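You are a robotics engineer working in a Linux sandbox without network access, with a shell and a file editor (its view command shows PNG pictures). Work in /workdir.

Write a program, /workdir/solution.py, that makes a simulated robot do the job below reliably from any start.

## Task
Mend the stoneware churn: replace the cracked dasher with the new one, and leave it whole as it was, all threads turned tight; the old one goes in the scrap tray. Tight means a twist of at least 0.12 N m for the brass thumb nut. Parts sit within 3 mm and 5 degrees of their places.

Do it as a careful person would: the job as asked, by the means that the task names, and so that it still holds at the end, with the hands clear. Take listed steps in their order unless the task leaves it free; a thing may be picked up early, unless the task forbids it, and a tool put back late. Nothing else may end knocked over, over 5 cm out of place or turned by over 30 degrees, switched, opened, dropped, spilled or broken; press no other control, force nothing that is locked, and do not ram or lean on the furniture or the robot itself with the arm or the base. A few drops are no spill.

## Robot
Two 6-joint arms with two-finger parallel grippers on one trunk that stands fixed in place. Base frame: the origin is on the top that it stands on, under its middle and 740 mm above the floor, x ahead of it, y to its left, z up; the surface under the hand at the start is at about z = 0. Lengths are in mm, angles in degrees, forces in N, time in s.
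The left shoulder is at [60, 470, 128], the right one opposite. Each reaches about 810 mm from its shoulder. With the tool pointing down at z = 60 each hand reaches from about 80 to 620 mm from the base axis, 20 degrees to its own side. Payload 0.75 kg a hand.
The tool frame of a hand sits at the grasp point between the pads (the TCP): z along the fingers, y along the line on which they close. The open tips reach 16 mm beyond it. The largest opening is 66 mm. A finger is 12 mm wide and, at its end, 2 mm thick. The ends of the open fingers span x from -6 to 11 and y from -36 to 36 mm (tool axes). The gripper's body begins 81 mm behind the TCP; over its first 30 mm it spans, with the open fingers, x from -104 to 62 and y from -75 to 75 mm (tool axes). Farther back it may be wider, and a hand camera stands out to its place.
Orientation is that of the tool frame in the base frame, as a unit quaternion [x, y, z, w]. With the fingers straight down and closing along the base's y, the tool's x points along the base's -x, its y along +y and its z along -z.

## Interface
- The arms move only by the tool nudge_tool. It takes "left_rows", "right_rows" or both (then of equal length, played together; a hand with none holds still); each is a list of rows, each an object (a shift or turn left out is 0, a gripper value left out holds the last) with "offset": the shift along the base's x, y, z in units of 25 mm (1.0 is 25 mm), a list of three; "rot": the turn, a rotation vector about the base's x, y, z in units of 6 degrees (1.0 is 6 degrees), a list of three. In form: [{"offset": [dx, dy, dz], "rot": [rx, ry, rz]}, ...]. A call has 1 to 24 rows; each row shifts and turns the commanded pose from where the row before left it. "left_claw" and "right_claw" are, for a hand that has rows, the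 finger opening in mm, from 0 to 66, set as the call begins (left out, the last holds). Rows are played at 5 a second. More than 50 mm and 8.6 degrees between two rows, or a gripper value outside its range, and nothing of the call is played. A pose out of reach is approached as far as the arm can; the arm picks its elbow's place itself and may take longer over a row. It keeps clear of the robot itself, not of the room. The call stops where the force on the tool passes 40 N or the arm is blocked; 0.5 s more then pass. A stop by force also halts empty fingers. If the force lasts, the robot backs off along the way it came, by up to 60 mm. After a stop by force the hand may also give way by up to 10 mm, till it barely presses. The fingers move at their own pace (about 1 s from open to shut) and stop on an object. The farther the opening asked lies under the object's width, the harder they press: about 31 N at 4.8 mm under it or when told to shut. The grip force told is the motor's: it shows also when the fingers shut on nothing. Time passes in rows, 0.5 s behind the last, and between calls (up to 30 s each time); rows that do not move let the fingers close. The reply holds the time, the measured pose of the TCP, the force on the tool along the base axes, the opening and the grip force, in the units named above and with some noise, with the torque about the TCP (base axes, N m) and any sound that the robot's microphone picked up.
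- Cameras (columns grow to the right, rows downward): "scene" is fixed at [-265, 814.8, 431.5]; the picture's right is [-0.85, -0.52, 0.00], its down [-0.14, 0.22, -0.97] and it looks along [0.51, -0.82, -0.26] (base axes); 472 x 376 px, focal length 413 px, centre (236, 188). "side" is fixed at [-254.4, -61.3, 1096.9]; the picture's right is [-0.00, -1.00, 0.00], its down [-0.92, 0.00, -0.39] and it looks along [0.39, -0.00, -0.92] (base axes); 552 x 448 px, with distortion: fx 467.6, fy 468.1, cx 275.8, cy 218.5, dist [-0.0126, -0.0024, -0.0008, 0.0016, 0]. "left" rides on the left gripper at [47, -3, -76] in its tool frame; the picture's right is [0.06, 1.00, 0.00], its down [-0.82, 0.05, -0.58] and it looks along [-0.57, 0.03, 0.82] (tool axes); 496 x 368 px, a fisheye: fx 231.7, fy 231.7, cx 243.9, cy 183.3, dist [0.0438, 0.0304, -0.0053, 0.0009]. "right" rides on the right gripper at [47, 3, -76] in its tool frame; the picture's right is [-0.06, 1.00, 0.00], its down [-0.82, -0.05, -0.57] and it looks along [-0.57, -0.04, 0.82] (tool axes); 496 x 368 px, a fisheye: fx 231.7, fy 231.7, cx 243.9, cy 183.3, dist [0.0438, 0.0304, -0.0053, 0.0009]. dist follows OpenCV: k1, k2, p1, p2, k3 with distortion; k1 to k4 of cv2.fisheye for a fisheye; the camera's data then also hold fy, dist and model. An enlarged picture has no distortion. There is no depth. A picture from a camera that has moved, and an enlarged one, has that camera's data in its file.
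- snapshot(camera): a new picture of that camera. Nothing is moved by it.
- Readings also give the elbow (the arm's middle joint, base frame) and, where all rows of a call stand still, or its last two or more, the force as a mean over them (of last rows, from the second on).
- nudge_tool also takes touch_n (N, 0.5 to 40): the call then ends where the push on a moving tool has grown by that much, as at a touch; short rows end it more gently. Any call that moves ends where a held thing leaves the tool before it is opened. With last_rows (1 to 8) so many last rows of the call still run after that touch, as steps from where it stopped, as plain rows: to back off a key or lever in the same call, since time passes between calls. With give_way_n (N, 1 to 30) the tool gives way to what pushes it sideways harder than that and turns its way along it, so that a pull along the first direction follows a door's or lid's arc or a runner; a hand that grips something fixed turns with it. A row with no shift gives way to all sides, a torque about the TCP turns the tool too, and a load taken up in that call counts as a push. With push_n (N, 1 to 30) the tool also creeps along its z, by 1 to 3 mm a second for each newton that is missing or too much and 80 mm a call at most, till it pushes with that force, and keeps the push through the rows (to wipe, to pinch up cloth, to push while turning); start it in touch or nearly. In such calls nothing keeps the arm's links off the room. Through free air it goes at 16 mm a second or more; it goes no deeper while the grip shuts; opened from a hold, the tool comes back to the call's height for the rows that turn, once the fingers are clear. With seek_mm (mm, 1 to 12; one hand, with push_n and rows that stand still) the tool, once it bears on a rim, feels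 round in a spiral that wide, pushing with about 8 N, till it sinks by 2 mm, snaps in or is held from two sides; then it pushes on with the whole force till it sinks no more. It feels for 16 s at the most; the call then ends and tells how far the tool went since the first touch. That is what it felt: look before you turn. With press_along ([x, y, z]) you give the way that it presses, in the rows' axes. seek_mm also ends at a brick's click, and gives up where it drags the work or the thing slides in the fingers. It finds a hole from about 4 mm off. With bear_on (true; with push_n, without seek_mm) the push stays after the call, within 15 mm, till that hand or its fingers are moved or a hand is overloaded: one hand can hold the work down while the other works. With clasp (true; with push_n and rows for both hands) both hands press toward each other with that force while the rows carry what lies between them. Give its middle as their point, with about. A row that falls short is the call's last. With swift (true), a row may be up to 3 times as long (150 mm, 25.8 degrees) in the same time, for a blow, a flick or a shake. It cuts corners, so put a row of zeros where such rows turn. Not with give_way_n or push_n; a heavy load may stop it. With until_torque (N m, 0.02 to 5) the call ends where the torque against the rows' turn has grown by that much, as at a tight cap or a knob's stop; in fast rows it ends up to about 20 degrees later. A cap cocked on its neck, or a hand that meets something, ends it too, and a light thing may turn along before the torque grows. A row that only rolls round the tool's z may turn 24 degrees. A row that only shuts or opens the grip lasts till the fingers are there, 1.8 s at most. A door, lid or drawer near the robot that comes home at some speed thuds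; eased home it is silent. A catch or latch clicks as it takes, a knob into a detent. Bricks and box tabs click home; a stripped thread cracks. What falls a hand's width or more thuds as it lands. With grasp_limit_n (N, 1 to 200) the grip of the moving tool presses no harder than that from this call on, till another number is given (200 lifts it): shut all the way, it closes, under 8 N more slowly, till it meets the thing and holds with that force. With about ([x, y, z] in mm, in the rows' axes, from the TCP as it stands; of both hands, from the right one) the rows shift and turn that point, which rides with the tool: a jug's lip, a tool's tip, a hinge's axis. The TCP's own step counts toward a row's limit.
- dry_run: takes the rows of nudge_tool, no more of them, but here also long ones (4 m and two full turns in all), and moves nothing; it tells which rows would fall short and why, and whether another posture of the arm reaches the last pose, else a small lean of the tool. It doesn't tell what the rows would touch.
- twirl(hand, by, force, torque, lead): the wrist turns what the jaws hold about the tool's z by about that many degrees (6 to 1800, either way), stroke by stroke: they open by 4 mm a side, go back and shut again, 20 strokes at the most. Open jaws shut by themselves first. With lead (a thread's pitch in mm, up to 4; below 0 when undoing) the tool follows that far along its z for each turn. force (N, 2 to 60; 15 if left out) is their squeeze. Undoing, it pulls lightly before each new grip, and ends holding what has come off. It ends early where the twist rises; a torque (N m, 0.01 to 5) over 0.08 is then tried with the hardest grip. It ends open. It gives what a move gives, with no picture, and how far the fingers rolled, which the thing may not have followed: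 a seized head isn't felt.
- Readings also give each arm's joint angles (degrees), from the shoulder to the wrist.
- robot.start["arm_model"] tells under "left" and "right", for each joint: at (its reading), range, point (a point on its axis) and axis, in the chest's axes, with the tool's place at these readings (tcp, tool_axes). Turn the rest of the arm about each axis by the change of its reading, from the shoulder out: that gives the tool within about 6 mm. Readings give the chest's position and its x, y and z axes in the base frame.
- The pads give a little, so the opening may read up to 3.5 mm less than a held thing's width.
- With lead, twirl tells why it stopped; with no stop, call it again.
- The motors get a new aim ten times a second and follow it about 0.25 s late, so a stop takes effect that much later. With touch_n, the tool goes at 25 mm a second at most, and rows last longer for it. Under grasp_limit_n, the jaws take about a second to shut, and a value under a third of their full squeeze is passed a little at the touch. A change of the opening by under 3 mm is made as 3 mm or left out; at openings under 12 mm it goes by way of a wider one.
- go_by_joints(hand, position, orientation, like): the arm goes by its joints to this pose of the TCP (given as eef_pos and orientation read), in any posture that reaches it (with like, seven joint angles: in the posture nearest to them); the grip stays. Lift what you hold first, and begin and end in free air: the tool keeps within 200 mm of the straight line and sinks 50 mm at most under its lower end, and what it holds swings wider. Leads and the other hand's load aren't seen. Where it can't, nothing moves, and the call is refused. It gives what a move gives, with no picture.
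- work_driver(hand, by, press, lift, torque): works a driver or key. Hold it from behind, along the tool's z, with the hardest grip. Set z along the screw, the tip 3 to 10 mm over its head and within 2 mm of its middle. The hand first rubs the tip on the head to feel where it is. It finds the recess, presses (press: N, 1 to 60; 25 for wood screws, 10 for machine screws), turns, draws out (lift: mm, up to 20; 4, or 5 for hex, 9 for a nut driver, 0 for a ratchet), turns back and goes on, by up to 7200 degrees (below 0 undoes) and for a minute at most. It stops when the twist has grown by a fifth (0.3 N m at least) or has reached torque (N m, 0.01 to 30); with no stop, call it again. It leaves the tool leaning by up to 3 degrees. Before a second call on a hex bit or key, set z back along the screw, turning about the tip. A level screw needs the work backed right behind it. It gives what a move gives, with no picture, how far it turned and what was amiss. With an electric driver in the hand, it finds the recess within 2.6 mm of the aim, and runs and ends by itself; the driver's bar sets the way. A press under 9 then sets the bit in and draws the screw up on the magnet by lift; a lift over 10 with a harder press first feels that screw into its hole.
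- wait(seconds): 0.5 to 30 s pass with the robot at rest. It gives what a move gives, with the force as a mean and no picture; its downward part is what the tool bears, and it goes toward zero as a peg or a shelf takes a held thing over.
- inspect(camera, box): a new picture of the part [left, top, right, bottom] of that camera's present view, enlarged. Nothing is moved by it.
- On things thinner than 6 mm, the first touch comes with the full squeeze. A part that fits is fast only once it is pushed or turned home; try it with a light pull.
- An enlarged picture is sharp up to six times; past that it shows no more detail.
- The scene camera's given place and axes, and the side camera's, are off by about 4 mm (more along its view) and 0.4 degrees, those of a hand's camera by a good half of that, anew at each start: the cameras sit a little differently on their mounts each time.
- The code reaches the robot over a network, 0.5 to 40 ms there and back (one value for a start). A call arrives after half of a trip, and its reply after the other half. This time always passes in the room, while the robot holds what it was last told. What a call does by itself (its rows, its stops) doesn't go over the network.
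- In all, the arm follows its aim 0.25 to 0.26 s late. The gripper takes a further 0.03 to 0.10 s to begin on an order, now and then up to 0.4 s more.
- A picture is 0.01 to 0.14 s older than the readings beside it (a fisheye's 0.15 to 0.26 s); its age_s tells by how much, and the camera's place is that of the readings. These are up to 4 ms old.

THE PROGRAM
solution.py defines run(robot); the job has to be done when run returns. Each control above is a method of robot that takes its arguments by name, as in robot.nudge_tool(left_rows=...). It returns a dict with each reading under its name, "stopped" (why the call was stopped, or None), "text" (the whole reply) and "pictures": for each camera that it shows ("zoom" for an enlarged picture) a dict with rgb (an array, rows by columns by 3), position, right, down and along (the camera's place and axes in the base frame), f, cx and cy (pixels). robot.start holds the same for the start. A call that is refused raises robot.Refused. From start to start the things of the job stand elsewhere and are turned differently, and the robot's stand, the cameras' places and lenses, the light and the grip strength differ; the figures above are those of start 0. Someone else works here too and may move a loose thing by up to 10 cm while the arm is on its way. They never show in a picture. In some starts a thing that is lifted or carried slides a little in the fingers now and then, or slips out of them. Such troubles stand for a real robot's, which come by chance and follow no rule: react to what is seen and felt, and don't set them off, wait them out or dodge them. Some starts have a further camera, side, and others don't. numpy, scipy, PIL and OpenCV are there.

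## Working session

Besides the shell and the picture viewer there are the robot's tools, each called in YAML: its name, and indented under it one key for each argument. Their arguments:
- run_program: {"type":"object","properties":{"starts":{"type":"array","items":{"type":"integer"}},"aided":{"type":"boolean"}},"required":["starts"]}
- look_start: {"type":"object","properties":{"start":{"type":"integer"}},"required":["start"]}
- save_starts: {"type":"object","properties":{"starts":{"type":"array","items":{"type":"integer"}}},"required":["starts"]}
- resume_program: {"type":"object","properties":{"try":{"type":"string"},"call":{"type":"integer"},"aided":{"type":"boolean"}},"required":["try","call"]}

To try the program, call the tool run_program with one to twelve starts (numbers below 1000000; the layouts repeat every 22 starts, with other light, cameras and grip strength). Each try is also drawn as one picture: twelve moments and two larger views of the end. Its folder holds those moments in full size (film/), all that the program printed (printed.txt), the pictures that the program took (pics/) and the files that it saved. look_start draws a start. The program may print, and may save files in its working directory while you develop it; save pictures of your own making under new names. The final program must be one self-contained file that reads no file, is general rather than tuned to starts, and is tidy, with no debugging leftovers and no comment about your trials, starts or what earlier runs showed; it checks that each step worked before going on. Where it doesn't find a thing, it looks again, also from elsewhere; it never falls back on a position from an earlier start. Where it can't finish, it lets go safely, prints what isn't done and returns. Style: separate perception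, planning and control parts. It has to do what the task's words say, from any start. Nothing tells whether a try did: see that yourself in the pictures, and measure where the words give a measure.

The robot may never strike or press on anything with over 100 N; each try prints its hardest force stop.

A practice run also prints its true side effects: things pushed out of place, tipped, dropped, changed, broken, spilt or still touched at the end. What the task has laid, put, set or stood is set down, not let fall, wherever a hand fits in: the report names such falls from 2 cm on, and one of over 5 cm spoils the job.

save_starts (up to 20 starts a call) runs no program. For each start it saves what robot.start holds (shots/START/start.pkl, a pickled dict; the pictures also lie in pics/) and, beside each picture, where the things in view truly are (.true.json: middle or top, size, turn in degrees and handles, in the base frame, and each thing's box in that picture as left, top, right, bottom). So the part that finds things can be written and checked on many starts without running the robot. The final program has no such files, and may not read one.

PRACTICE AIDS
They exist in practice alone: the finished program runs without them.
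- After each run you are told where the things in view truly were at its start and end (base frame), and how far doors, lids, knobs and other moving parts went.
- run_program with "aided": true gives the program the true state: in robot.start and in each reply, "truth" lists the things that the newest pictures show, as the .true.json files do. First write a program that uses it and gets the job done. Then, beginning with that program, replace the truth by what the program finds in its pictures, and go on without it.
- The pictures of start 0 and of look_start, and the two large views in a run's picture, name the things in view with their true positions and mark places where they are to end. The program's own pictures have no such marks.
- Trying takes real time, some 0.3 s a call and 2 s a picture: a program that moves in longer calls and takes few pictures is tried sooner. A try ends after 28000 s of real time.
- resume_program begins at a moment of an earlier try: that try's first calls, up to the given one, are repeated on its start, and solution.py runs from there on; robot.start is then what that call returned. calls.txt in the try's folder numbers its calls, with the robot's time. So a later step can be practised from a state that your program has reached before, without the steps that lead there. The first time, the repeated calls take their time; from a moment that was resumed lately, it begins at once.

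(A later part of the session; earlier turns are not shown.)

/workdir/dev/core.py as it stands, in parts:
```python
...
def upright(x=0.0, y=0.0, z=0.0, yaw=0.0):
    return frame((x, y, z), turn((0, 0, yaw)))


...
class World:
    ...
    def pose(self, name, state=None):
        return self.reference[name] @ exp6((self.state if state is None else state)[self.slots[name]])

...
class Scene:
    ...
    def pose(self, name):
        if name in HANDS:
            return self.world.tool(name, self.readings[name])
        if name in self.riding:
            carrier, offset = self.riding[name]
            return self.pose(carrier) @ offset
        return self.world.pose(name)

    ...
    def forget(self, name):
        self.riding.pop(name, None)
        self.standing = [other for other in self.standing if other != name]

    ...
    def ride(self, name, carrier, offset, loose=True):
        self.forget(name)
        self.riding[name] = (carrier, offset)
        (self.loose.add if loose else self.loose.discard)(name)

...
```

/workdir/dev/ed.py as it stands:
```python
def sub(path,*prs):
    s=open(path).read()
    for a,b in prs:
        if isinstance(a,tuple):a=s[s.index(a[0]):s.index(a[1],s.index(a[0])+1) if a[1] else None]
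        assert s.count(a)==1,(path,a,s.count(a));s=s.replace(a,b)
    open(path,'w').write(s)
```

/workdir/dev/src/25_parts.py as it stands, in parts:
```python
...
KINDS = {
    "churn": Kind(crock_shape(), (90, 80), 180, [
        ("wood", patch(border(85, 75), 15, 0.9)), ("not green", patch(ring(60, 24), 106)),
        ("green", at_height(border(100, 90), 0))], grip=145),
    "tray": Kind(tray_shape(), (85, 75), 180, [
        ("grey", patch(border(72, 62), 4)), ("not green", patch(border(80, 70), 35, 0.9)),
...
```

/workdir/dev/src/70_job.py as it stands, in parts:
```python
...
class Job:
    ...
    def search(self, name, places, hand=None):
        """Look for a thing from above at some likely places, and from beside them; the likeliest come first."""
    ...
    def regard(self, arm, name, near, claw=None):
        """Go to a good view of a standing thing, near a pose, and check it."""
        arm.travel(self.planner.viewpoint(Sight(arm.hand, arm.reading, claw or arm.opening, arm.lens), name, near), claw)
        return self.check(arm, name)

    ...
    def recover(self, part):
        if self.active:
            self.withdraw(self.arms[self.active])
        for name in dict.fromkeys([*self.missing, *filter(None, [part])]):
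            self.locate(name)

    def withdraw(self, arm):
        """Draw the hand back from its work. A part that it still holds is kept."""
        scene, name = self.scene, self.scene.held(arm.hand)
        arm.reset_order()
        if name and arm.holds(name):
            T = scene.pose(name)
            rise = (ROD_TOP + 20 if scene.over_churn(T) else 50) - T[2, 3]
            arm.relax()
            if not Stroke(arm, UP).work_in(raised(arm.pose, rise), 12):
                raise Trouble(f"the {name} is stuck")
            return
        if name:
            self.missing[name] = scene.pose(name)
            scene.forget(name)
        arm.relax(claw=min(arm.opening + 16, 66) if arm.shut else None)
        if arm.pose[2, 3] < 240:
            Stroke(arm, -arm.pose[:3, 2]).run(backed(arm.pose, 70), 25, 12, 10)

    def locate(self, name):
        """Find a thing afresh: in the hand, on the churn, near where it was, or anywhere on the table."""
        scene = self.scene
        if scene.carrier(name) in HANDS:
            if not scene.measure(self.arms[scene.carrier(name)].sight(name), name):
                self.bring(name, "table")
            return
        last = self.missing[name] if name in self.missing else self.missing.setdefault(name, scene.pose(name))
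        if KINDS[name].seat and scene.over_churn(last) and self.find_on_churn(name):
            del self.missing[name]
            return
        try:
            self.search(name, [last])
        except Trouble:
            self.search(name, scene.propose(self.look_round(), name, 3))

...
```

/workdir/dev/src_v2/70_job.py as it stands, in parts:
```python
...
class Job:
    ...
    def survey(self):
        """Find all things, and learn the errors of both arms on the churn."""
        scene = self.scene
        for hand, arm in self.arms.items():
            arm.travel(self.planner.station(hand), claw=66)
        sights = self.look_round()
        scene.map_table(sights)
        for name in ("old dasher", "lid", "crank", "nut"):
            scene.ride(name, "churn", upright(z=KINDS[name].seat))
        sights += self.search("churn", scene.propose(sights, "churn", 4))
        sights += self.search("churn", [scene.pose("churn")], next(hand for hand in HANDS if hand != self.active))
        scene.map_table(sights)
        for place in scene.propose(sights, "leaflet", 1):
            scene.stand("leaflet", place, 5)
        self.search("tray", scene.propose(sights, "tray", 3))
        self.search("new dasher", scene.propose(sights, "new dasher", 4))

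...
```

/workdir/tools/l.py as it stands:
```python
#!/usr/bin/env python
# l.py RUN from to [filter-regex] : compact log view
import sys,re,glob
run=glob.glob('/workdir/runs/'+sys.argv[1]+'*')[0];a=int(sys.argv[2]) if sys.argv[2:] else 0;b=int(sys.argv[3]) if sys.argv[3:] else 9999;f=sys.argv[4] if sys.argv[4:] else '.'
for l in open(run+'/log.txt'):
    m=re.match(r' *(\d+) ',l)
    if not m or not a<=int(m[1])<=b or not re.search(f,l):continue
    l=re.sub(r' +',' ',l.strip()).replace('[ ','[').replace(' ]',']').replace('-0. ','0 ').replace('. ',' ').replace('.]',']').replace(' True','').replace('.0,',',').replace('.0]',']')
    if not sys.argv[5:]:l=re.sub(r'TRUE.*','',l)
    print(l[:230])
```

```bash
cd /workdir; grep -l "left the tool\|don't hold" runs/*/log.txt | while read f; do r=$(basename $(dirname $f)); n=$(grep -m1 "left the tool\|don't hold" $f | awk '{print $1}'); echo "== $r $n of $(tail -1 $f | awk '{print $1}') count $(grep -c 'left the tool' $f)"; python tools/l.py $r 0 $n '> (lift|set_down|fit_on)' | tail -2 | cut -c1-80; python tools/l.py $r $n $n 'left the|hold' | head -1| cut -c1-90;  python tools/l.py $r $n $((n+40)) '# find' 1 | head -1 | cut -c1-170; done; ls runs | grep -c "^02[1-7]"
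```

```text
== 017_start4 134 of  count 1
134  r roll <[178.5 -9.4 167.5]|-138 t1.1> F [0 0 0] Tz 0.03 op 0.0 stopped in row 6 (righ
137 # find churn False m 0.55 s 0.74 <[195.1 -9.3 0]|-87 t0.0> d [-4.3 3.7 0 0 0 32.3] TRUE(136) [196, -20] z[0, 159] yaw -85.0 tilt 2
== 020_start2 106 of 315 count 1
82 > set_down left nut <[40 190 0]|-94 t0.0> None
101 > lift left crank
106  l pause <[183.7 64.7 177.6]|161 t1.6> F [1 -2 1] Tz -0.01 op 0.0 stopped in row 1 (le
118 # find crank False m 0.00 s 0.52 TRUE(117) [216, 61] z[118, 191] yaw -14.0 tilt 25
== 021_start5 207 of 460 count 0
170 > lift right old dasher
181 > set_down right old dasher <[272.7 -250.9 4]|-107 t0.0> tray
207 ! take_hold Trouble("the fingers don't hold the new dasher")
213 # find new dasher m 0.89 s 1.00 <[58.6 -182 0]|130 t0.0> d [-5.1 2.8 0.1 0 0 2.7] TRUE(212) [61, -180] z[0, 111] yaw 131.0 tilt 0
== 023_start23 687 of 996 count 0
522 > lift left crank
672 > fit_on left crank
687 ! fit_on Trouble("the fingers don't hold the crank")
693 # find_on_churn crank m 0.96 s 1.00 <[222.3 96.1 131]|-75 t7.6> TRUE(692) [222, 75] z[123, 174] yaw -75.0 tilt 6
== 023_start26 589 of 839 count 0
462 > fit_on right lid
497 > lift right crank
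589 ! bring Trouble("the fingers don't hold the crank")
596 # find_on_churn crank m 0.94 s 0.89 <[178.2 -12.2 144]|-98 t23.6> TRUE(595) [182, -43] z[118, 189] yaw -98.0 tilt 24
== 024_start27 914 of 968 count 0
735 > lift left nut
834 > fit_on left nut
914 ! regrip_nut Trouble("the fingers don't hold the nut")
920 # find_on_churn nut m 0.85 s 0.97 <[246.8 26.2 143.2]|-113 t2.1> TRUE(919) [248, 26] z[142, 154] yaw 158.0 tilt 0
== 025_start42 391 of 499 count 1
383 > lift left nut
390 > fit_on left nut
391  l travel <[242.1 232.8 162.3]|168 t0.7> F [2 -3 2] Tz 0.00 op 0.0 stopped in row 4 (l
398 # find nut m 0.90 s 1.00 <[242.8 272.5 -0]|-0 t0.0> TRUE(397) [238, 276] z[0, 12] yaw 29.0 tilt 0
== 026_start35 163 of 497 count 1
139 > set_down left lid <[320 330 0]|-28 t0.0> None
156 > lift left old dasher
163  l step <[227.3 113.9 202.7]|115 t1.0> F [1 -2 1] Tz 0.01 op 0.0 stopped in row 1 (lef
170 # find_on_churn old dasher m 0.86 s 0.97 <[225.8 113 31.1]|-83 t1.0> TRUE(169) [227, 119] z[30, 141] yaw -85.0 tilt 0
== 027_start30 91 of 465 count 1
84 > lift left nut
90 > set_down left nut <[140 230 0]|-72 t0.0> None
91  l travel <[176 134.1 197]|171 t0.2> F [0 2 -2] Tz -0.04 op 0.0 stopped in row 14 (left
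98 # find_on_churn nut False m 0.65 s 1.00 TRUE(97) [173, 178] z[0, 12] yaw 113.0 tilt 0
== 027_start34 134 of 167 count 1
114 > set_down right crank <[80 -230 0]|85 t0.0> None
131 > lift right lid
134  r step <[176 -37.6 160.4]|-105 t0.9> F [-1 -4 0] Tz 0.00 op 5.2 stopped in row 1 (rig
141 # find churn False m 0.70 s 0.73 <[175.7 -38.2 -0]|143 t0.0> d [0 0 0 0 0 0] TRUE(140) [178, -39] z[0, 153] yaw 143.0 tilt 0
== 027_start36 129 of 162 count 1
109 > set_down left crank <[40 250 0]|-95 t0.0> None
126 > lift left lid
129  l step <[219.3 123.4 143.4]|115 t1.7> F [1 -4 2] Tz 0.01 op 18.6 stopped in row 1 (le
137 # find churn False m 0.67 s 0.83 <[219.5 122.9 -0]|-146 t0.0> d [0 0 0 0 0 0] TRUE(136) [216, 124] z[0, 153] yaw -147.0 tilt 0
20
```

```bash
cd /workdir/dev; export OMP_NUM_THREADS=1 OPENBLAS_NUM_THREADS=1; cp -r src src_v5; python - <<'E'
from ed import sub
sub('src/70_job.py',
("""        for name in dict.fromkeys([*self.missing, *filter(None, [part])]):
            self.locate(name)
""","""        for name in sorted({*self.missing, *filter(None, [part])}, key=list(KINDS).index):
            self.locate(name)
"""),
("""            self.missing[name] = scene.pose(name)
            scene.forget(name)
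""","""            self.missing[name] = scene.pose(name)
            scene.ride(name, "churn", upright(z=KINDS[name].seat))
"""),
("""            scene.forget(name)
            sight = self.regard(""","""            scene.ride(name, "churn", upright(z=KINDS[name].seat))
            sight = self.regard("""),
("""        try:
            self.search(name, [last])
""","""        if name in scene.riding:
            scene.forget(name)
        try:
            self.search(name, [last])
"""))
E
python build.py dbg.py tape.py; cat rec_states.py; python rec_states.py 027_start47 | tail -1; python ../tools/l.py 027_start47 0 200 '> (lift|set_down)'; grep -n "" ../runs/027_start47/calls.txt | sed -n '85,90p' | cut -c1-120
```

```text
# rec_states.py RUN: replays a run with its own code and keeps the state before every call -> states/RUN.pkl
import sys,os,types,pickle,copy,shutil
run=sys.argv[1];d=f'/tmp/rs_{run}';shutil.rmtree(d,ignore_errors=True);os.makedirs(d);os.chdir(d)
m=types.ModuleType('sol');sys.modules['sol']=m;g=m.__dict__
exec(compile(open(f'/workdir/runs/{run}/solution.py').read(),'solution.py','exec'),g)
jobs=[];init=g['Job'].__init__
def new(s,*a):init(s,*a);jobs.append(s)
g['Job'].__init__=new;S={};ga=g['Tape'].__getattr__
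def get(s,name):
    if jobs:
        sc=jobs[0].scene
        S[s.n]=copy.deepcopy(dict(scene={k:v for k,v in vars(sc).items() if k not in('world','room','table')},world={k:v for k,v in vars(sc.world).items() if k!='links'}))
    return ga(s,name)
g['Tape'].__getattr__=get
g['TAPE']=g['Tape'](None,run,None)
try:g['_run'](g['TAPE'])
except g['TapeEnd']:pass
sc=jobs[0].scene;S['maps']=dict(room=sc.room,table=sc.table)
pickle.dump(S,open(f'/workdir/dev/states/{run}.pkl','wb'))
The churn is mended.
79 > lift left nut
84 > set_down left nut <[360 410 0]|-11 t0.0> None
104 > lift left crank
110 > set_down left crank <[80 210 0]|-86 t0.0> None
128 > lift left lid
135 > set_down left lid <[280 290 0]|-39 t0.0> None
155 > lift right old dasher
167 > set_down right old dasher <[273.7 -220.7 4]|103 t0.0> tray
187 > lift right new dasher
85:85 177.4 s nudge_tool
86:86 179.8 s nudge_tool
87:87 179.8 s inspect
88:88 180.9 s nudge_tool
89:89 181.6 s nudge_tool
90:90 182.4 s nudge_tool
```

```bash
cd /workdir/dev; wc -l src/*.py; cat src/70_job.py
```

```text
  128 src/10_geometry.py
  296 src/20_shapes.py
  167 src/25_parts.py
  164 src/30_estimate.py
  295 src/40_scene.py
  268 src/50_plan.py
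  203 src/60_control.py
  487 src/70_job.py
 2008 total
# ============================================================================
# Control: the job
# ============================================================================

class Job:
    STROKE = 300.0   # of the wrist on the nut
    PITCH = 1.0      # of its thread
    THREAD = 6.0     # the height by which the nut rises till it is free
    TIGHT = 0.25     # N m; well over what is asked, since friction blurs the reading
    ASIDE = 0.3      # of the wrist's axis from what it turns
    PLAY = 6.0       # of the crank on the hexagon
    BELOW = {"lid": "new dasher", "crank": "new dasher", "nut": "crank"}   # the part that each is lined up with
    LAST_LEDGE = 123.0   # below this height of its foot, nothing is left for a part to catch on
    TRIES = 6        # of each step

    def __init__(self, robot):
        self.scene = Scene(World(robot.start))
        self.planner = Planner(self.scene)
        self.arms = {hand: Arm(robot, self.scene, self.planner, hand) for hand in HANDS}
        self.troubles = (Trouble, robot.Refused)
        self.active = None
        self.missing = {}    # things that have to be found again, and where they were
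        self.home_yaw = {}   # of the parts on the churn, as they were
        self.undone = 0.0    # the height by which the strokes have raised the nut

    def use(self, hand):
        """Give one arm the table: the other goes aside."""
        if self.active not in (None, hand):
            self.arms[self.active].travel(self.planner.station(self.active), claw=66)
        self.active = hand
        return self.arms.get(hand)

    def churn_arm(self):
        return self.use(self.planner.nearest_hand(self.scene.pose("churn")))

    # ---- looking ----

    def look_round(self):
        """Pictures of the whole table, from both hands."""
        sights = []
        for hand in sorted(HANDS, key=lambda hand: hand != self.active):
            for station in ((65, 400), (105, 220, -10), (55, 220, -10), ()):
                self.use(hand).travel(self.planner.station(hand, *station), claw=66)
                sights.append(self.arms[hand].sight())
        return sights

    def survey(self):
        """Find all things, and learn the errors of both arms on the churn."""
        scene = self.scene
        for hand, arm in self.arms.items():
            arm.travel(self.planner.station(hand), claw=66)
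        sights = self.look_round()
        scene.map_table(sights)
        for name in ("old dasher", "lid", "crank", "nut"):
            scene.ride(name, "churn", upright(z=KINDS[name].seat), loose=False)
        sights += self.search("churn", scene.propose(sights, "churn", 4))
        sights += self.search("churn", [scene.pose("churn")], next(hand for hand in HANDS if hand != self.active))
        scene.map_table(sights)
        for place in scene.propose(sights, "leaflet", 1):
            scene.stand("leaflet", place, 5)
        self.search("tray", scene.propose(sights, "tray", 3))
        self.search("new dasher", scene.propose(sights, "new dasher", 4))

    def search(self, name, places, hand=None):
        """Look for a thing from above at some likely places, and from beside them; the likeliest come first."""
        sights = []
        for k, side in sorted(product(range(len(places)), (0, 1, -1)), key=lambda view: view[0] + 0.9 * abs(view[1])):
            arm = self.use(hand or self.planner.nearest_hand(places[k]))
            shift = side * (190 if self.scene.held(arm.hand) else 90)
            arm.travel(self.planner.overlook(arm.hand, places[k], shift), claw=66)
            sights.append(arm.sight())
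            if (self.scene.find if hand else self.scene.spot)(sights[-1], name):
                self.missing.pop(name, None)
                return sights
        raise Trouble(f"the {name} isn't to be seen")

    def check(self, arm, name):
        """Look at a standing thing from where the hand is. If it was moved, the plan is void."""
        before, sight = self.scene.pose(name), arm.sight()
        if not self.scene.spot(sight, name):
            self.missing[name] = before
            raise Trouble(f"the {name} doesn't show where it was")
        if norm((self.scene.pose(name) - before)[:2, 3]) > 25:
            raise Trouble(f"the {name} has moved")
        return sight

    def regard(self, arm, name, near, claw=None):
        """Go to a good view of a standing thing, near a pose, and check it."""
        arm.travel(self.planner.viewpoint(Sight(arm.hand, arm.reading, claw or arm.opening, arm.lens), name, near), claw)
        return self.check(arm, name)

    def gauge(self, arm, name, sight=None):
        """Measure how a part sits on the churn or in the hand."""
        if self.scene.carrier(name) == arm.hand:
            self.feel(arm, name)
        if not self.scene.measure(sight or arm.sight(name), name):
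            raise Trouble(f"the {name} doesn't show where it should")
        return self.scene.riding[name][1]

    @staticmethod
    def feel(arm, name):
        if not arm.holds(name):
            raise Trouble(f"the fingers don't hold the {name}")

    def over_churn(self, arm, roll=0, height=215):
        churn = self.scene.pose("churn")
        return frame(apply(churn, height * UP), hand_axes(self.planner.inward(arm.hand, churn) + roll))

    def find_crank(self):
        """The nut may take the crank along as it turns."""
        arm = self.churn_arm()
        self.gauge(arm, "crank", self.regard(arm, "churn", self.over_churn(arm), 50))

    def get_to_know_churn(self):
        """Close looks with the hand turned three ways tell the churn, its parts and the wrist apart."""
        arm = self.churn_arm()
        for roll, height in ((70, 215), (0, 205), (-70, 205)):
            arm.travel(self.over_churn(arm, roll, height), claw=50)
            sight = self.check(arm, "churn")
            for name in ("crank", "lid", "nut"):
                self.home_yaw[name] = yaw_of(self.gauge(arm, name, sight))
        self.home_yaw["new dasher"] = self.home_yaw["crank"]
        self.scene.ride("old dasher", "churn", upright(z=KINDS["old dasher"].seat, yaw=self.home_yaw["crank"]), loose=False)

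    # ---- taking and leaving ----

    def take_hold(self, arm, name, grasp):
        """Close the fingers on a part, with the hand turned as in a planned grasp."""
        scene, kind = self.scene, KINDS[name]
        seated, planned = scene.carrier(name) == "churn", scene.pose(name)

        def goal():
            T = scene.pose(name)
            turned = upright(yaw=yaw_of(T) - yaw_of(planned) if name == "crank" else 0)
            return frame(apply(T, kind.grip * UP)) @ turned @ frame(-apply(planned, kind.grip * UP)) @ grasp

        stroke = Stroke(arm, grasp[:3, 2])
        if seated:
            self.regard(arm, "churn", backed(grasp, 55), kind.opening)
            if norm(log6(inv(arm.pose) @ backed(goal(), 55))) > 20:
                arm.travel(backed(goal(), 55))
                scene.observe(arm.sight(), "churn")
            if not kind.top:
                self.gauge(arm, name)
        else:
            arm.travel(backed(goal(), 70), kind.opening)
            self.check(arm, name)
            stroke.run(goal(), 25, tolerance=32)
            arm.pause()
            self.check(arm, name)
        if not stroke.run(goal(), 25) and stroke.gap(goal()) > 3:
            raise Trouble(f"the fingers didn't get down round the {name}")
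        stroke.line_up(goal(), 1.0 if name == "nut" else 1.6, 2.5 if name == "nut" else 3.5)
        arm.grip()
        self.feel(arm, name)

    def lift(self, arm, name):
        """Raise the part that the fingers have closed on, until it is free."""
        scene, start = self.scene, arm.pose
        height = ROD_TOP + 14 - scene.riding[name][1][2, 3] if name in scene.riding else 45
        stroke = Stroke(arm, UP)
        if not stroke.run(raised(start, height), 4, 7, height - 5):
            raise Trouble(f"the {name} doesn't come off")
        scene.ride(name, arm.hand, inv(start) @ scene.pose(name))
        if not stroke.run(raised(start, height + 20), 22, 10, 20):
            raise Trouble(f"the {name} catches on its way up")
        arm.pause()
        self.gauge(arm, name)

    def let_go(self, arm, name):
        arm.relax()
        arm.move(backed(arm.pose, 60), before=3, after=2, claw=KINDS[name].opening)

    def placing(self, arm, name, place, support):
        options = self.planner.placings(arm.hand, name, self.scene.riding[name][1], place, support)
        if not options:
            raise Trouble(f"the hand can't bring the {name} to its place")
        return options[0][1]

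    def set_down(self, arm, name, place, support):
        """Stand the held part on the table or in the tray."""
        scene = self.scene
        if support == "tray":
            self.regard(arm, "tray", raised(self.placing(arm, name, place, support), 130))
            place = raised(scene.pose("tray"), TRAY_FLOOR)
        goal = self.placing(arm, name, place, support)
        arm.travel(raised(goal, 50))
        place = goal @ scene.riding[name][1]
        self.feel(arm, name)
        scene.measure(arm.sight(name), name)
        goal = place @ inv(scene.riding[name][1])
        stroke = Stroke(arm, -UP)
        if not stroke.run(goal, 25, tolerance=9):
            raise Trouble(f"something is under the {name}")
        stroke.touch_down(goal)
        self.feel(arm, name)
        left_at = scene.pose(name)
        scene.stand(name, upright(*left_at[:2, 3], place[2, 3], yaw_of(left_at)), 2)
        self.let_go(arm, name)
        self.check(arm, name)

    def seat_pose(self, name):
        """Where a part belongs, lined up with what it goes over."""
        scene, kind = self.scene, KINDS[name]
        churn = scene.pose("churn")
        place = churn @ upright(z=kind.seat, yaw=self.home_yaw.get(name, 0))
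        if name in self.BELOW:
            below = nearest_turn(scene.pose(self.BELOW[name]), place, 180)
            middle = apply(below, (KINDS["crank"].seat - KINDS[self.BELOW[name]].seat) * UP)
            place = upright(*middle[:2], place[2, 3], yaw_of(below if name == "crank" else place))
        return upright(*place[:3, 3], yaw_of(place))

    def rest(self, name):
        """How far above its seat a part is left."""
        return self.THREAD if name == "nut" else 0.0

    def fit_on(self, arm, name):
        """Lower the held part over the rod until it is on its seat; the nut only until it sits on the thread."""
        scene, kind = self.scene, KINDS[name]
        entry, hover = kind.entry - kind.seat, ROD_TOP + 14 - kind.seat
        rest = self.rest(name)
        goal = self.placing(arm, name, self.seat_pose(name), "churn")
        turned = upright(yaw=yaw_of(inv(self.seat_pose(name)) @ goal @ scene.riding[name][1]))

        def aim():
            offset = scene.riding[name][1]
            return nearest_turn(self.seat_pose(name) @ turned, goal @ offset, kind.period) @ inv(offset)

        self.regard(arm, "churn", raised(goal, hover + 10))
        if name in self.BELOW:
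            scene.measure(arm.sight(self.BELOW[name]), self.BELOW[name])
        arm.travel(raised(aim(), hover))
        self.gauge(arm, name)
        scene.observe(arm.sight(), "churn")
        goal = aim()
        stroke = Stroke(arm, -UP, scene.riding[name][1][:3, 3])
        stroke.run(raised(goal, entry + 4), 8)
        stroke.line_up(goal, 0.4 if name in ("crank", "nut") else 0.7)
        twist = 4 if name == "crank" else 0
        if (stroke.work_in(raised(goal, max(self.LAST_LEDGE - kind.seat, rest + 2)), 2, twist)
                and stroke.work_in(raised(goal, max(rest + 2, 6)), 16, twist)):
            stroke.touch_down(raised(goal, rest))
        self.feel(arm, name)
        if stroke.gap(goal) > rest + 3:
            raise Trouble(f"the {name} didn't go down to its seat")
        left_at = inv(scene.pose("churn")) @ scene.pose(name)
        scene.ride(name, "churn", upright(*apply(inv(scene.pose("churn")), self.seat_pose(name)[:3, 3] + rest * UP), yaw_of(left_at)))
        scene.world.loosen("churn", [1.5, 1.5, 0, 0, 0, 1])
        self.let_go(arm, name)
        self.check(arm, "churn")
        self.gauge(arm, name)

    def target(self, name, where):
        if where == "churn":
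            return self.seat_pose(name), where
        if where == "tray":
            return raised(self.scene.pose("tray"), TRAY_FLOOR), where
        return self.planner.parking(name, self.planner.nearest_hand(self.scene.pose("churn"))), None

    def arrived(self, name, where):
        scene = self.scene
        if where == "churn":
            return scene.seated(name, self.rest(name))
        return name in scene.standing and (where == "table" or scene.in_tray(scene.pose(name)))

    def bring(self, name, where):
        """Bring a part to the churn, the tray or the table, if need be by way of a place between the hands."""
        for _ in range(4):
            if self.arrived(name, where):
                return
            hand, grasp, (place, support) = self.planner.next_leg(name, self.target(name, where))
            arm = self.use(hand)
            if grasp is not None:
                self.take_hold(arm, name, grasp)
                self.lift(arm, name)
            if support == "churn":
                self.fit_on(arm, name)
            else:
                self.set_down(arm, name, place, support)
        raise Trouble(f"the {name} didn't get to the {where}")

    # ---- turning ----

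    def over_nut(self, arm, roll):
        nut = self.scene.pose("nut")
        return KINDS["nut"].grasp(nut, hand_axes(self.planner.inward(arm.hand, nut) + roll), self.ASIDE)

    def turn_nut(self, arm, angle, **options):
        """Turn the held nut, following its thread. Tells whether the wrist went all the way."""
        start = polar(arm.link, arm.reading)[3]
        ran = arm.roll(angle, rise=self.PITCH * angle / 360, **options)
        height = self.scene.height("nut") + self.PITCH * (polar(arm.link, arm.reading)[3] - start) / 360
        middle = self.scene.riding["nut"][1][:2, 3]
        self.scene.ride("nut", "churn", upright(*middle, KINDS["nut"].seat + np.clip(height, 0, self.THREAD)))
        if height < 1.5:
            self.scene.loose.add("crank")
        self.feel(arm, "nut")
        return ran

    def regrip_nut(self, arm, roll):
        """Let go of the nut, turn the wrist back, look, and take it again: lightly while it runs free."""
        arm.roll(roll - polar(arm.link, arm.reading)[3], before=2, after=1, claw=KINDS["nut"].opening)
        self.scene.world.loosen("churn", [0.7, 0.7, 0, 0, 0, 1])
        self.gauge(arm, "nut", self.check(arm, "churn"))
        Stroke(arm, -UP).line_up(self.over_nut(arm, roll), 1.0, 2.5, lean=1.2)
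        arm.grip(light=self.scene.height("nut") > 1.2)
        self.feel(arm, "nut")

    def undo_nut(self):
        """Turn the nut till it has been seen near the end of its thread, and one stroke more; then lift it."""
        if not self.scene.seated("nut", self.THREAD):
            return
        arm = self.churn_arm()
        self.take_hold(arm, "nut", self.over_nut(arm, -self.STROKE / 2))
        for _ in range(14):
            last = self.scene.height("nut") > self.THREAD - 1.2
            self.turn_nut(arm, self.STROKE)
            self.undone += self.PITCH * self.STROKE / 360
            if last and self.undone > self.THREAD + 0.5:
                arm.grip()
                self.lift(arm, "nut")
                return
            self.regrip_nut(arm, -self.STROKE / 2)
        raise Trouble("the nut doesn't come up its thread")

    def wind_up(self, arm):
        """Turn the nut on by degrees. Tells whether it then bears the full twist."""
        for _ in range(12):
            arm.pause()
            if arm.torque[2] > self.TIGHT:
                return True
            if polar(arm.link, arm.reading)[3] < -162:
                break
            arm.roll(-2.5)
        return False

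    def tighten_nut(self):
        self.bring("nut", "churn")
        arm = self.churn_arm()
        self.take_hold(arm, "nut", self.over_nut(arm, self.STROKE / 2))
        for _ in range(16):
            ran = self.turn_nut(arm, -self.STROKE, step=22 if self.scene.height("nut") > 2.2 else 8, until_torque=0.12)
            if not ran and self.wind_up(arm):
                break
            self.regrip_nut(arm, self.STROKE / 2)
        else:
            raise Trouble("the nut doesn't get tight")
        arm.play([arm.order] * 3, KINDS["nut"].opening)   # under the twist, so that nothing turns it back
        self.let_go(arm, "nut")
        self.check(arm, "churn")
        self.gauge(arm, "nut")
        if not self.scene.seated("nut"):
            raise Trouble("the nut is stuck above its seat")

    def turn_crank_home(self):
        """Turn the crank to where it pointed; going a little past leaves the dasher in line with it."""
        self.bring("crank", "churn")
        for _ in range(4):
            off = wrap(self.home_yaw["crank"] - yaw_of(self.scene.riding["crank"][1]))
            if abs(off) < 2.5:
                return
            arm, crank = self.churn_arm(), self.scene.pose("crank")
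            angle = off + np.sign(off) * self.PLAY
            grasps = [(cost + (polar(arm.link, T)[3] + angle) ** 2 / 9000, T)
                      for cost, T in self.planner.grasps(arm.hand, "crank", crank, "churn", 0)
                      if abs(polar(arm.link, T)[3] + angle) < 163]
            if not grasps:
                raise Trouble("the hand can't turn the crank")
            self.take_hold(arm, "crank", KINDS["crank"].grasp(crank, min(grasps, key=first)[1][:3, :3], self.ASIDE))
            arm.roll(angle, step=8)
            arm.roll(off - angle)
            for name in ("crank", "new dasher"):
                offset = self.scene.riding[name][1]
                self.scene.ride(name, "churn", upright(yaw=self.home_yaw["crank"] - yaw_of(offset)) @ offset)
            self.let_go(arm, "crank")
            self.check(arm, "churn")
            self.gauge(arm, "crank")
        raise Trouble("the crank doesn't point where it did")

    def look_over(self):
        """See that the crank still points the right way and that all parts are on their seats."""
        self.find_crank()
        self.turn_crank_home()
        for name in ("lid", "crank", "nut"):
            self.gauge(self.churn_arm(), name)
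            if not self.scene.seated(name):
                raise Trouble(f"the {name} isn't on its seat")

    # ---- after trouble ----

    def attempt(self, step, part=None):
        """Do a step; after trouble draw back, find what is amiss, and take it up again. Tells whether it was done."""
        for count in range(self.TRIES):
            try:
                if count:
                    self.recover(part)
                step()
                return True
            except self.troubles as trouble:
                print(f"Setback: {trouble}.")
        return False

    def recover(self, part):
        if self.active:
            self.withdraw(self.arms[self.active])
        for name in sorted({*self.missing, *filter(None, [part])}, key=list(KINDS).index):
            self.locate(name)

    def withdraw(self, arm):
        """Draw the hand back from its work. A part that it still holds is kept."""
        scene, name = self.scene, self.scene.held(arm.hand)
        arm.reset_order()
        if name and arm.holds(name):
            T = scene.pose(name)
            rise = (ROD_TOP + 20 if scene.over_churn(T) else 50) - T[2, 3]
            arm.relax()
            if not Stroke(arm, UP).work_in(raised(arm.pose, rise), 12):
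                raise Trouble(f"the {name} is stuck")
            return
        if name:
            self.missing[name] = scene.pose(name)
            scene.ride(name, "churn", upright(z=KINDS[name].seat))
        arm.relax(claw=min(arm.opening + 16, 66) if arm.shut else None)
        if arm.pose[2, 3] < 240:
            Stroke(arm, -arm.pose[:3, 2]).run(backed(arm.pose, 70), 25, 12, 10)

    def locate(self, name):
        """Find a thing afresh: in the hand, on the churn, near where it was, or anywhere on the table."""
        scene = self.scene
        if scene.carrier(name) in HANDS:
            if not scene.measure(self.arms[scene.carrier(name)].sight(name), name):
                self.bring(name, "table")
            return
        last = self.missing[name] if name in self.missing else self.missing.setdefault(name, scene.pose(name))
        if KINDS[name].seat and scene.over_churn(last) and self.find_on_churn(name):
            del self.missing[name]
            return
        if name in scene.riding:
            scene.forget(name)
        try:
            self.search(name, [last])
        except Trouble:
            self.search(name, scene.propose(self.look_round(), name, 3))

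    def find_on_churn(self, name):
        """Look at the churn from above, with the hand turned three ways, for a part that may have fallen on it."""
        scene, arm = self.scene, self.churn_arm()
        for roll in (0, 70, -70):
            scene.ride(name, "churn", upright(z=KINDS[name].seat))
            sight = self.regard(arm, "churn", self.over_churn(arm, roll), 66)
            if scene.find_on_churn(sight, name) and scene.measure(arm.sight(name), name):
                return True
        scene.forget(name)
        return False

    def finish(self):
        """Set down whatever is still held, and take the hands clear."""
        for hand, arm in self.arms.items():
            name = self.scene.held(hand)
            if hand == self.active and (name or arm.pose[2, 3] < 200):
                self.withdraw(arm)
            if name and arm.holds(name):
                self.bring(name, "table")
        self.use(None)


def run(robot):
    job = Job(robot)

    def moving(name, where):
        return f"bring the {name} to the {where}", partial(job.bring, name, where), name

    steps = [
        ("find the things", job.survey, None),
        ("measure the churn", job.get_to_know_churn, None),
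        ("undo the nut", job.undo_nut, "nut"),
        moving("nut", "table"),
        ("see where the crank points", job.find_crank, "crank"),
        moving("crank", "table"), moving("lid", "table"), moving("old dasher", "tray"),
        moving("new dasher", "churn"), moving("lid", "churn"),
        ("put the crank back as it was", job.turn_crank_home, "crank"),
        ("put the nut on and tighten it", job.tighten_nut, "nut"),
        ("look the churn over", job.look_over, None)]
    while steps and job.attempt(*steps[0][1:]):
        del steps[0]
    left = [text for text, _, _ in steps] + ["take the hands clear"] * (not job.attempt(job.finish))
    print(f"Not done: {'; '.join(left)}." if left else "The churn is mended.")
```

```bash
cd /workdir/dev; cat src/40_scene.py
```

```text
# ============================================================================
# Perception: finding the things, and keeping track of them
# ============================================================================

TABLE_GREEN = np.array([0.77, 1.0, 0.58])
CELL = 5.0
GRID = np.stack(np.meshgrid(np.arange(-400, 720, CELL), np.arange(-750, 755, CELL), indexing="ij"), -1)


class Sight(NamedTuple):
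    """A picture from a hand's camera, with the readings of that hand."""
    hand: str
    reading: np.ndarray
    opening: float
    view: View


class Scene:
    """Where all things are. A thing stands on the table, and is in the filter, or rides on the churn or in a hand."""

    def __init__(self, world):
        self.world = world
        self.standing = []
        self.riding = {}    # name: carrier, and pose on it
        self.loose = set()  # riders that haven't been measured since they were moved
        self.readings = {}  # the newest of each hand
        self.balance = {}   # for each camera, the gains that take out its colour cast
        self.room = self.table = None

    def pose(self, name):
        if name in HANDS:
            return self.world.tool(name, self.readings[name])
        if name in self.riding:
            carrier, offset = self.riding[name]
            return self.pose(carrier) @ offset
        return self.world.pose(name)

    def carrier(self, name):
        return self.riding.get(name, (None,))[0]

    def held(self, hand):
        return next((name for name in self.riding if self.carrier(name) == hand), None)

    def names(self):
        return self.standing + [name for name in self.riding if self.carrier(name) in (*HANDS, *self.standing)]

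    def forget(self, name):
        self.riding.pop(name, None)
        self.standing = [other for other in self.standing if other != name]

    def stand(self, name, T, doubt):
        """Note a thing as standing level at about this pose."""
        self.forget(name)
        self.standing.append(name)
        spin = doubt if KINDS[name].period else 0.01
        self.world.enter(name, upright(*T[:3, 3], yaw_of(T)), [doubt, doubt, 0.2, 0.1, 0.1, spin])

    def ride(self, name, carrier, offset, loose=True):
        self.forget(name)
        self.riding[name] = (carrier, offset)
        (self.loose.add if loose else self.loose.discard)(name)

    def shape(self, name):
        """The shape of a thing with those that ride on it; loose ones only hide it."""
        shape = Shape(KINDS[name].shape.rough).add(self.carrier(name) == "churn" and KINDS[name].top or KINDS[name].shape)
        for other, (carrier, offset) in self.riding.items():
            if carrier == name and other in self.loose:
                shape.solids += self.shape(other).placed(offset)
            elif carrier == name:
                shape.add(self.shape(other), offset)
        return shape

    def camera(self, sight):
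        return self.world.camera(sight.hand, sight.reading)

    def relative(self, sight, name):
        """The pose of a thing in the camera's frame."""
        if self.carrier(name) == sight.hand:
            return inv(self.world.pose(sight.hand + " camera")) @ self.riding[name][1]
        return inv(self.camera(sight)) @ self.pose(name)

    def blockers(self, sight, name):
        """What may hide a thing and its riders, in the camera's frame."""
        solids = finger_shadow(sight.opening).placed(inv(self.world.pose(sight.hand + " camera")))
        for other in self.names():
            if name not in (other, self.carrier(other)):
                solids += KINDS[other].shape.placed(self.relative(sight, other))
        return solids + ROBOT.placed(inv(self.camera(sight)))

    def showing(self, sight, name):
        """The points of a thing that should show, in the camera's frame, and their share of its outline."""
        T = self.relative(sight, name)
        points, _, _, seen = sight.view.visible(self.shape(name), T, self.blockers(sight, name))
        return apply(T, points), seen

    def observe(self, sight, name):
        """Check a standing thing in a picture; this also refines its pose and the errors of the arm."""
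        self.world.loosen(sight.hand, [0.01] * 6)
        self.world.loosen(name, [0.3, 0.3, 0, 0, 0, 0.3 * bool(KINDS[name].period)])
        fit = self.world.observe(sight, name, self.shape(name), self.blockers(sight, name))
        riders = {other for other in self.riding if self.carrier(other) == name}
        if fit.match > 0.45 and not fit.good and riders - self.loose:
            self.loose |= riders
            return self.observe(sight, name)
        return fit.good

    def slips(self, name):
        """How a part may be off on its carrier: a covariance, the poses that look nearly alike, and larger slips."""
        kind, (carrier, offset) = KINDS[name], self.riding[name]
        spin = 5 if kind.period else 0.01
        swing = 180 if (name, carrier) == ("crank", "churn") else 30 * bool(kind.period)
        turns = sorted(range(-swing, swing + 1, 6), key=abs)
        if carrier == "churn":
            return (covariance(np.repeat(kind.play, (2, 1, 2)), spin), [np.eye(4)],
                    [inv(offset) @ upright(z=offset[2, 3] + z, yaw=yaw_of(offset) + yaw)
                     for z in (0, -3, 3)[:1 if kind.top else 3] for yaw in turns])
        grip, hinge = frame(kind.grip * UP), offset[1, :3]
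        moves = [*product([0], (2, -2, -6, -10), (0, -10, 10)), *product((-5, 5), (0, -5), [0])]
        return (turning_about(kind.grip * UP, covariance(1.5, 1.5, 2, 3, 3, spin)),
                [upright(yaw=yaw) for yaw in (0, 90)[:2 if kind.period == 90 else 1]],
                [grip @ frame(side * np.cross(hinge, UP) + z * UP, turn(tilt * hinge)) @ inv(grip) @ upright(yaw=yaw)
                 for side, z, tilt in moves for yaw in turns])

    def measure(self, sight, name):
        """Measure how a part sits on the churn or in the hand. Tells whether it shows."""
        shape, T, blockers = self.shape(name), self.relative(sight, name), self.blockers(sight, name)
        doubt, twins, slips = self.slips(name)

        def best(guesses):
            fits = []
            for guess in guesses:
                fits.append(sight.view.fit(shape, guess, doubt, blockers))
                if fits[-1].match > 0.85 and fits[-1].seen > 0.9 * fits[0].seen and len(fits) >= len(twins):
                    break
            return max(fits, key=lambda fit: fit.merit)

        fit = best(T @ twin for twin in twins)
        if fit.match < 0.8:
            slipped = best(T @ slip for slip in slips).pose
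            other = best(slipped @ twin for twin in twins)
            fit = other if other.merit > fit.merit + 0.06 else fit
        if norm(log6(inv(T) @ fit.pose)) > 3:
            fit = best([fit.pose])
        if fit.match > 0.6:
            carrier, offset = self.riding[name]
            self.ride(name, carrier, offset @ inv(T) @ fit.pose, loose=False)
        return fit.match > 0.6

    def colours(self, sight):
        return sight.view.colours(self.balance[sight.hand])

    def bare_table(self, sight, name):
        """A map of where the picture should show the bare table, if it weren't for a thing."""
        cells, bare = GRID[::2, ::2], self.table[::2, ::2].copy()
        points = apply(inv(self.camera(sight)), at_height(cells[bare], 0))
        bare[bare] = ~hidden(points, np.zeros(3), self.blockers(sight, name))
        return cv2.resize(cv2.erode(np.float32(bare), np.ones((3, 3))), GRID.shape[1::-1])

    def evidence(self, sight, layer, z=0.0, bare=None):
        """A layer of the picture, as a map at some height; it may be kept to where the bare table lies behind."""
        camera = self.camera(sight)
        points = apply(inv(camera), np.dstack([GRID, np.full(GRID.shape[:2], z)]))
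        pixels = np.where(points[..., 2:] > 0, sight.view.pixels(points), -9)
        result = cv2.remap(layer, np.float32(pixels), None, cv2.INTER_LINEAR)
        if bare is not None:
            behind = camera[:2, 3] + (GRID - camera[:2, 3]) * camera[2, 3] / max(camera[2, 3] - z, 1)
            result *= cv2.remap(bare, np.float32((behind - GRID[0, 0])[..., ::-1] / CELL), None, cv2.INTER_LINEAR)
        return result

    def map_table(self, sights):
        """Note the table's colour, how far it reaches, and how much bare room there is round each cell of it."""
        for hand in HANDS:
            samples = np.vstack([sight.view.table_colours() for sight in sights if sight.hand == hand])
            self.balance[hand] = TABLE_GREEN / np.median(samples, 0)
        green = np.max([self.evidence(sight, self.colours(sight)["green"]) for sight in sights], 0) > 0.5
        self.room = CELL * cv2.distanceTransform(np.uint8(green), cv2.DIST_L2, 5)
        low, high = np.percentile(GRID[self.room > 30], [0.3, 99.7], axis=0)
        self.table = ((GRID > low - 30) & (GRID < high + 30)).all(-1)

    def free_room(self, without=()):
        """For each cell, how far it lies from the robot's feet and from the things that stand about."""
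        feet = np.abs(GRID) * (0, 1) + np.maximum(GRID, 60) * (1, 0)
        room = np.minimum(norm(GRID) - 48, np.where(GRID[..., 0] > -150, norm(feet - (60, 470)) - 100, 999))
        for name in self.standing:
            if name not in without:
                room = np.minimum(room, KINDS[name].distance(self.pose(name), GRID))
        return room

    def propose(self, sights, name, count):
        """The standing poses at which the colours of the pictures speak most for a thing."""
        kind, layers = KINDS[name], []
        views = [(sight, self.colours(sight), self.bare_table(sight, name)) for sight in sights]
        room = self.table * self.free_room((name, "tray") if name == "old dasher" else (name,))
        for colour, points in kind.marks:
            maps = np.array([self.evidence(sight, colours[colour], points[0, 2], bare) for sight, colours, bare in views])
            if colour == "green":
                layers.append(np.where(np.abs(maps).max(0) > 0.5, 2 * np.maximum(maps.max(0), 0), np.float32(1)))
            else:
                maps = np.array([cv2.dilate(layer, np.ones((3, 3))) for layer in maps]) if kind.thin else maps
                layers.append(maps.sum(0) / np.maximum(np.abs(maps).sum(0), 1))
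        yaws = np.arange(0, max(kind.period, 1), 5 if name == "leaflet" else 10)
        scores = np.array([sum(gather(layer, apply(upright(yaw=yaw), points)) for layer, (_, points) in zip(layers, kind.marks))
                           for yaw in yaws])
        scores[:, room < 0.2 * kind.radius] = 0
        poses = []
        while len(poses) < count and scores.max() > 0.35 * (len(layers) + 1):
            k, i, j = np.unravel_index(scores.argmax(), scores.shape)
            poses.append(upright(*GRID[i, j], 0, yaws[k]))
            similar = np.abs(wrap(yaws - yaws[k], max(kind.period, 1))) < (50 if kind.period == 90 else 30)
            scores[similar[:, None, None] & (norm(GRID - GRID[i, j]) < 0.4 * kind.radius + 10)] = 0
        return poses

    def best_fit(self, sight, name, guesses, doubt):
        """The best of the fits that start from some poses; None if too little shows."""
        shape, blockers, to_camera = self.shape(name), self.blockers(sight, name), inv(self.camera(sight))
        fits = [sight.view.fit(shape, to_camera @ T, doubt, blockers) for T in guesses]
        fits = sorted((fit for fit in fits if fit.seen > 0.35), key=lambda fit: -fit.match)[:6]
        fits = [sight.view.fit(shape, fit.pose, doubt / 4, blockers) for fit in fits]
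        return max((fit for fit in fits if fit.seen > 0.45), key=lambda fit: fit.match, default=None)

    def detect(self, sight, name):
        """The fit of a thing standing anywhere in a picture, or None. Its place is found first, then its turn."""
        period, places, fit = KINDS[name].period, self.propose([sight], name, 3), None
        doubt = covariance(6, 6, 5, 1.7, 1.7, 6 if period else 0.01)
        for step in ({90: 15, 180: 45}.get(period, 360), 15):
            yaws = range(0, {0: 1, 90: 90}.get(period, 360), step)
            fit = self.best_fit(sight, name, [T @ upright(yaw=yaw) for T in places for yaw in yaws], doubt)
            if fit is None:
                return None
            places = [self.camera(sight) @ fit.pose]
        return fit if fit.sure else None

    def find_on_churn(self, sight, name):
        """Search a picture for a part on its seat, or caught above it and askew, and note how it sits."""
        kind, churn = KINDS[name], self.pose("churn")
        heights = [kind.seat] if kind.top else np.arange(kind.seat, ROD_TOP, 6)
        guesses = [churn @ upright(z=z, yaw=yaw) @ frame(axes=turn((0, tilt, 0)))
                   for z in heights for tilt in (0, 13, 26) if tilt == 0 or z > kind.seat
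                   for yaw in range(0, 360, 20 if kind.period else 60 if tilt else 360)]
        self.ride(name, "churn", upright(z=kind.seat))
        fit = self.best_fit(sight, name, guesses, covariance(2.5, 2.5, 3, 5, 5, 7 if kind.period else 0.01))
        if fit is None or not fit.sure:
            self.forget(name)
            return False
        self.ride(name, "churn", inv(churn) @ self.camera(sight) @ fit.pose)
        return True

    def find(self, sight, name):
        """Search a picture for a thing, wherever it stands, and note its pose."""
        fit = self.detect(sight, name)
        if fit is None:
            return False
        T = self.camera(sight) @ fit.pose
        if name in self.standing:
            T = nearest_turn(T, self.pose(name), KINDS[name].period)
        if name == "tray":   # its edges are too alike to tell its distance, or to learn the errors of the arm from it
            eye, middle = self.camera(sight)[:3, 3], apply(T, 25 * UP)
            middle = eye + (middle - eye) * (eye[2] - 25) / (eye[2] - middle[2])
            self.stand(name, upright(*middle[:2], 0, yaw_of(T)), 5)
            return True
        place = upright(*T[:2, 3], TRAY_FLOOR * self.in_tray(T), yaw_of(T))
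        if name not in self.standing or not self.world.learn(sight, name, fit):
            self.stand(name, place, 50)
            self.world.learn(sight, name, fit)
        return self.observe(sight, name)

    def spot(self, sight, name):
        """Look for a standing thing in a picture, first where it was."""
        return name in self.standing and name != "tray" and self.observe(sight, name) or self.find(sight, name)

    def in_tray(self, T):
        return "tray" in self.standing and norm((T - self.pose("tray"))[:2, 3]) < 45

    def over_churn(self, T):
        return norm((T - self.pose("churn"))[:2, 3]) < 80

    def height(self, name):
        """How far a part on the churn is above its seat."""
        return self.riding[name][1][2, 3] - KINDS[name].seat

    def seated(self, name, above=0.0):
        """Whether a part is on the rod, and no higher than this above its seat."""
        if self.carrier(name) != "churn":
            return False
        offset = self.riding[name][1]
        return self.height(name) < above + 2.5 and norm(offset[:2, 3]) < 4.5 and tilt_of(offset) < 10


def gather(layer, points):
    """For each cell of a map, the map's mean over some points round that cell."""
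    cells = np.round(points[:, :2] / CELL).astype(int)
    half = np.abs(cells).max()
    kernel = np.zeros((2 * half + 1,) * 2, np.float32)
    np.add.at(kernel, tuple((cells + half).T), 1 / len(points))
    return cv2.filter2D(layer, -1, kernel, borderType=cv2.BORDER_CONSTANT)
```

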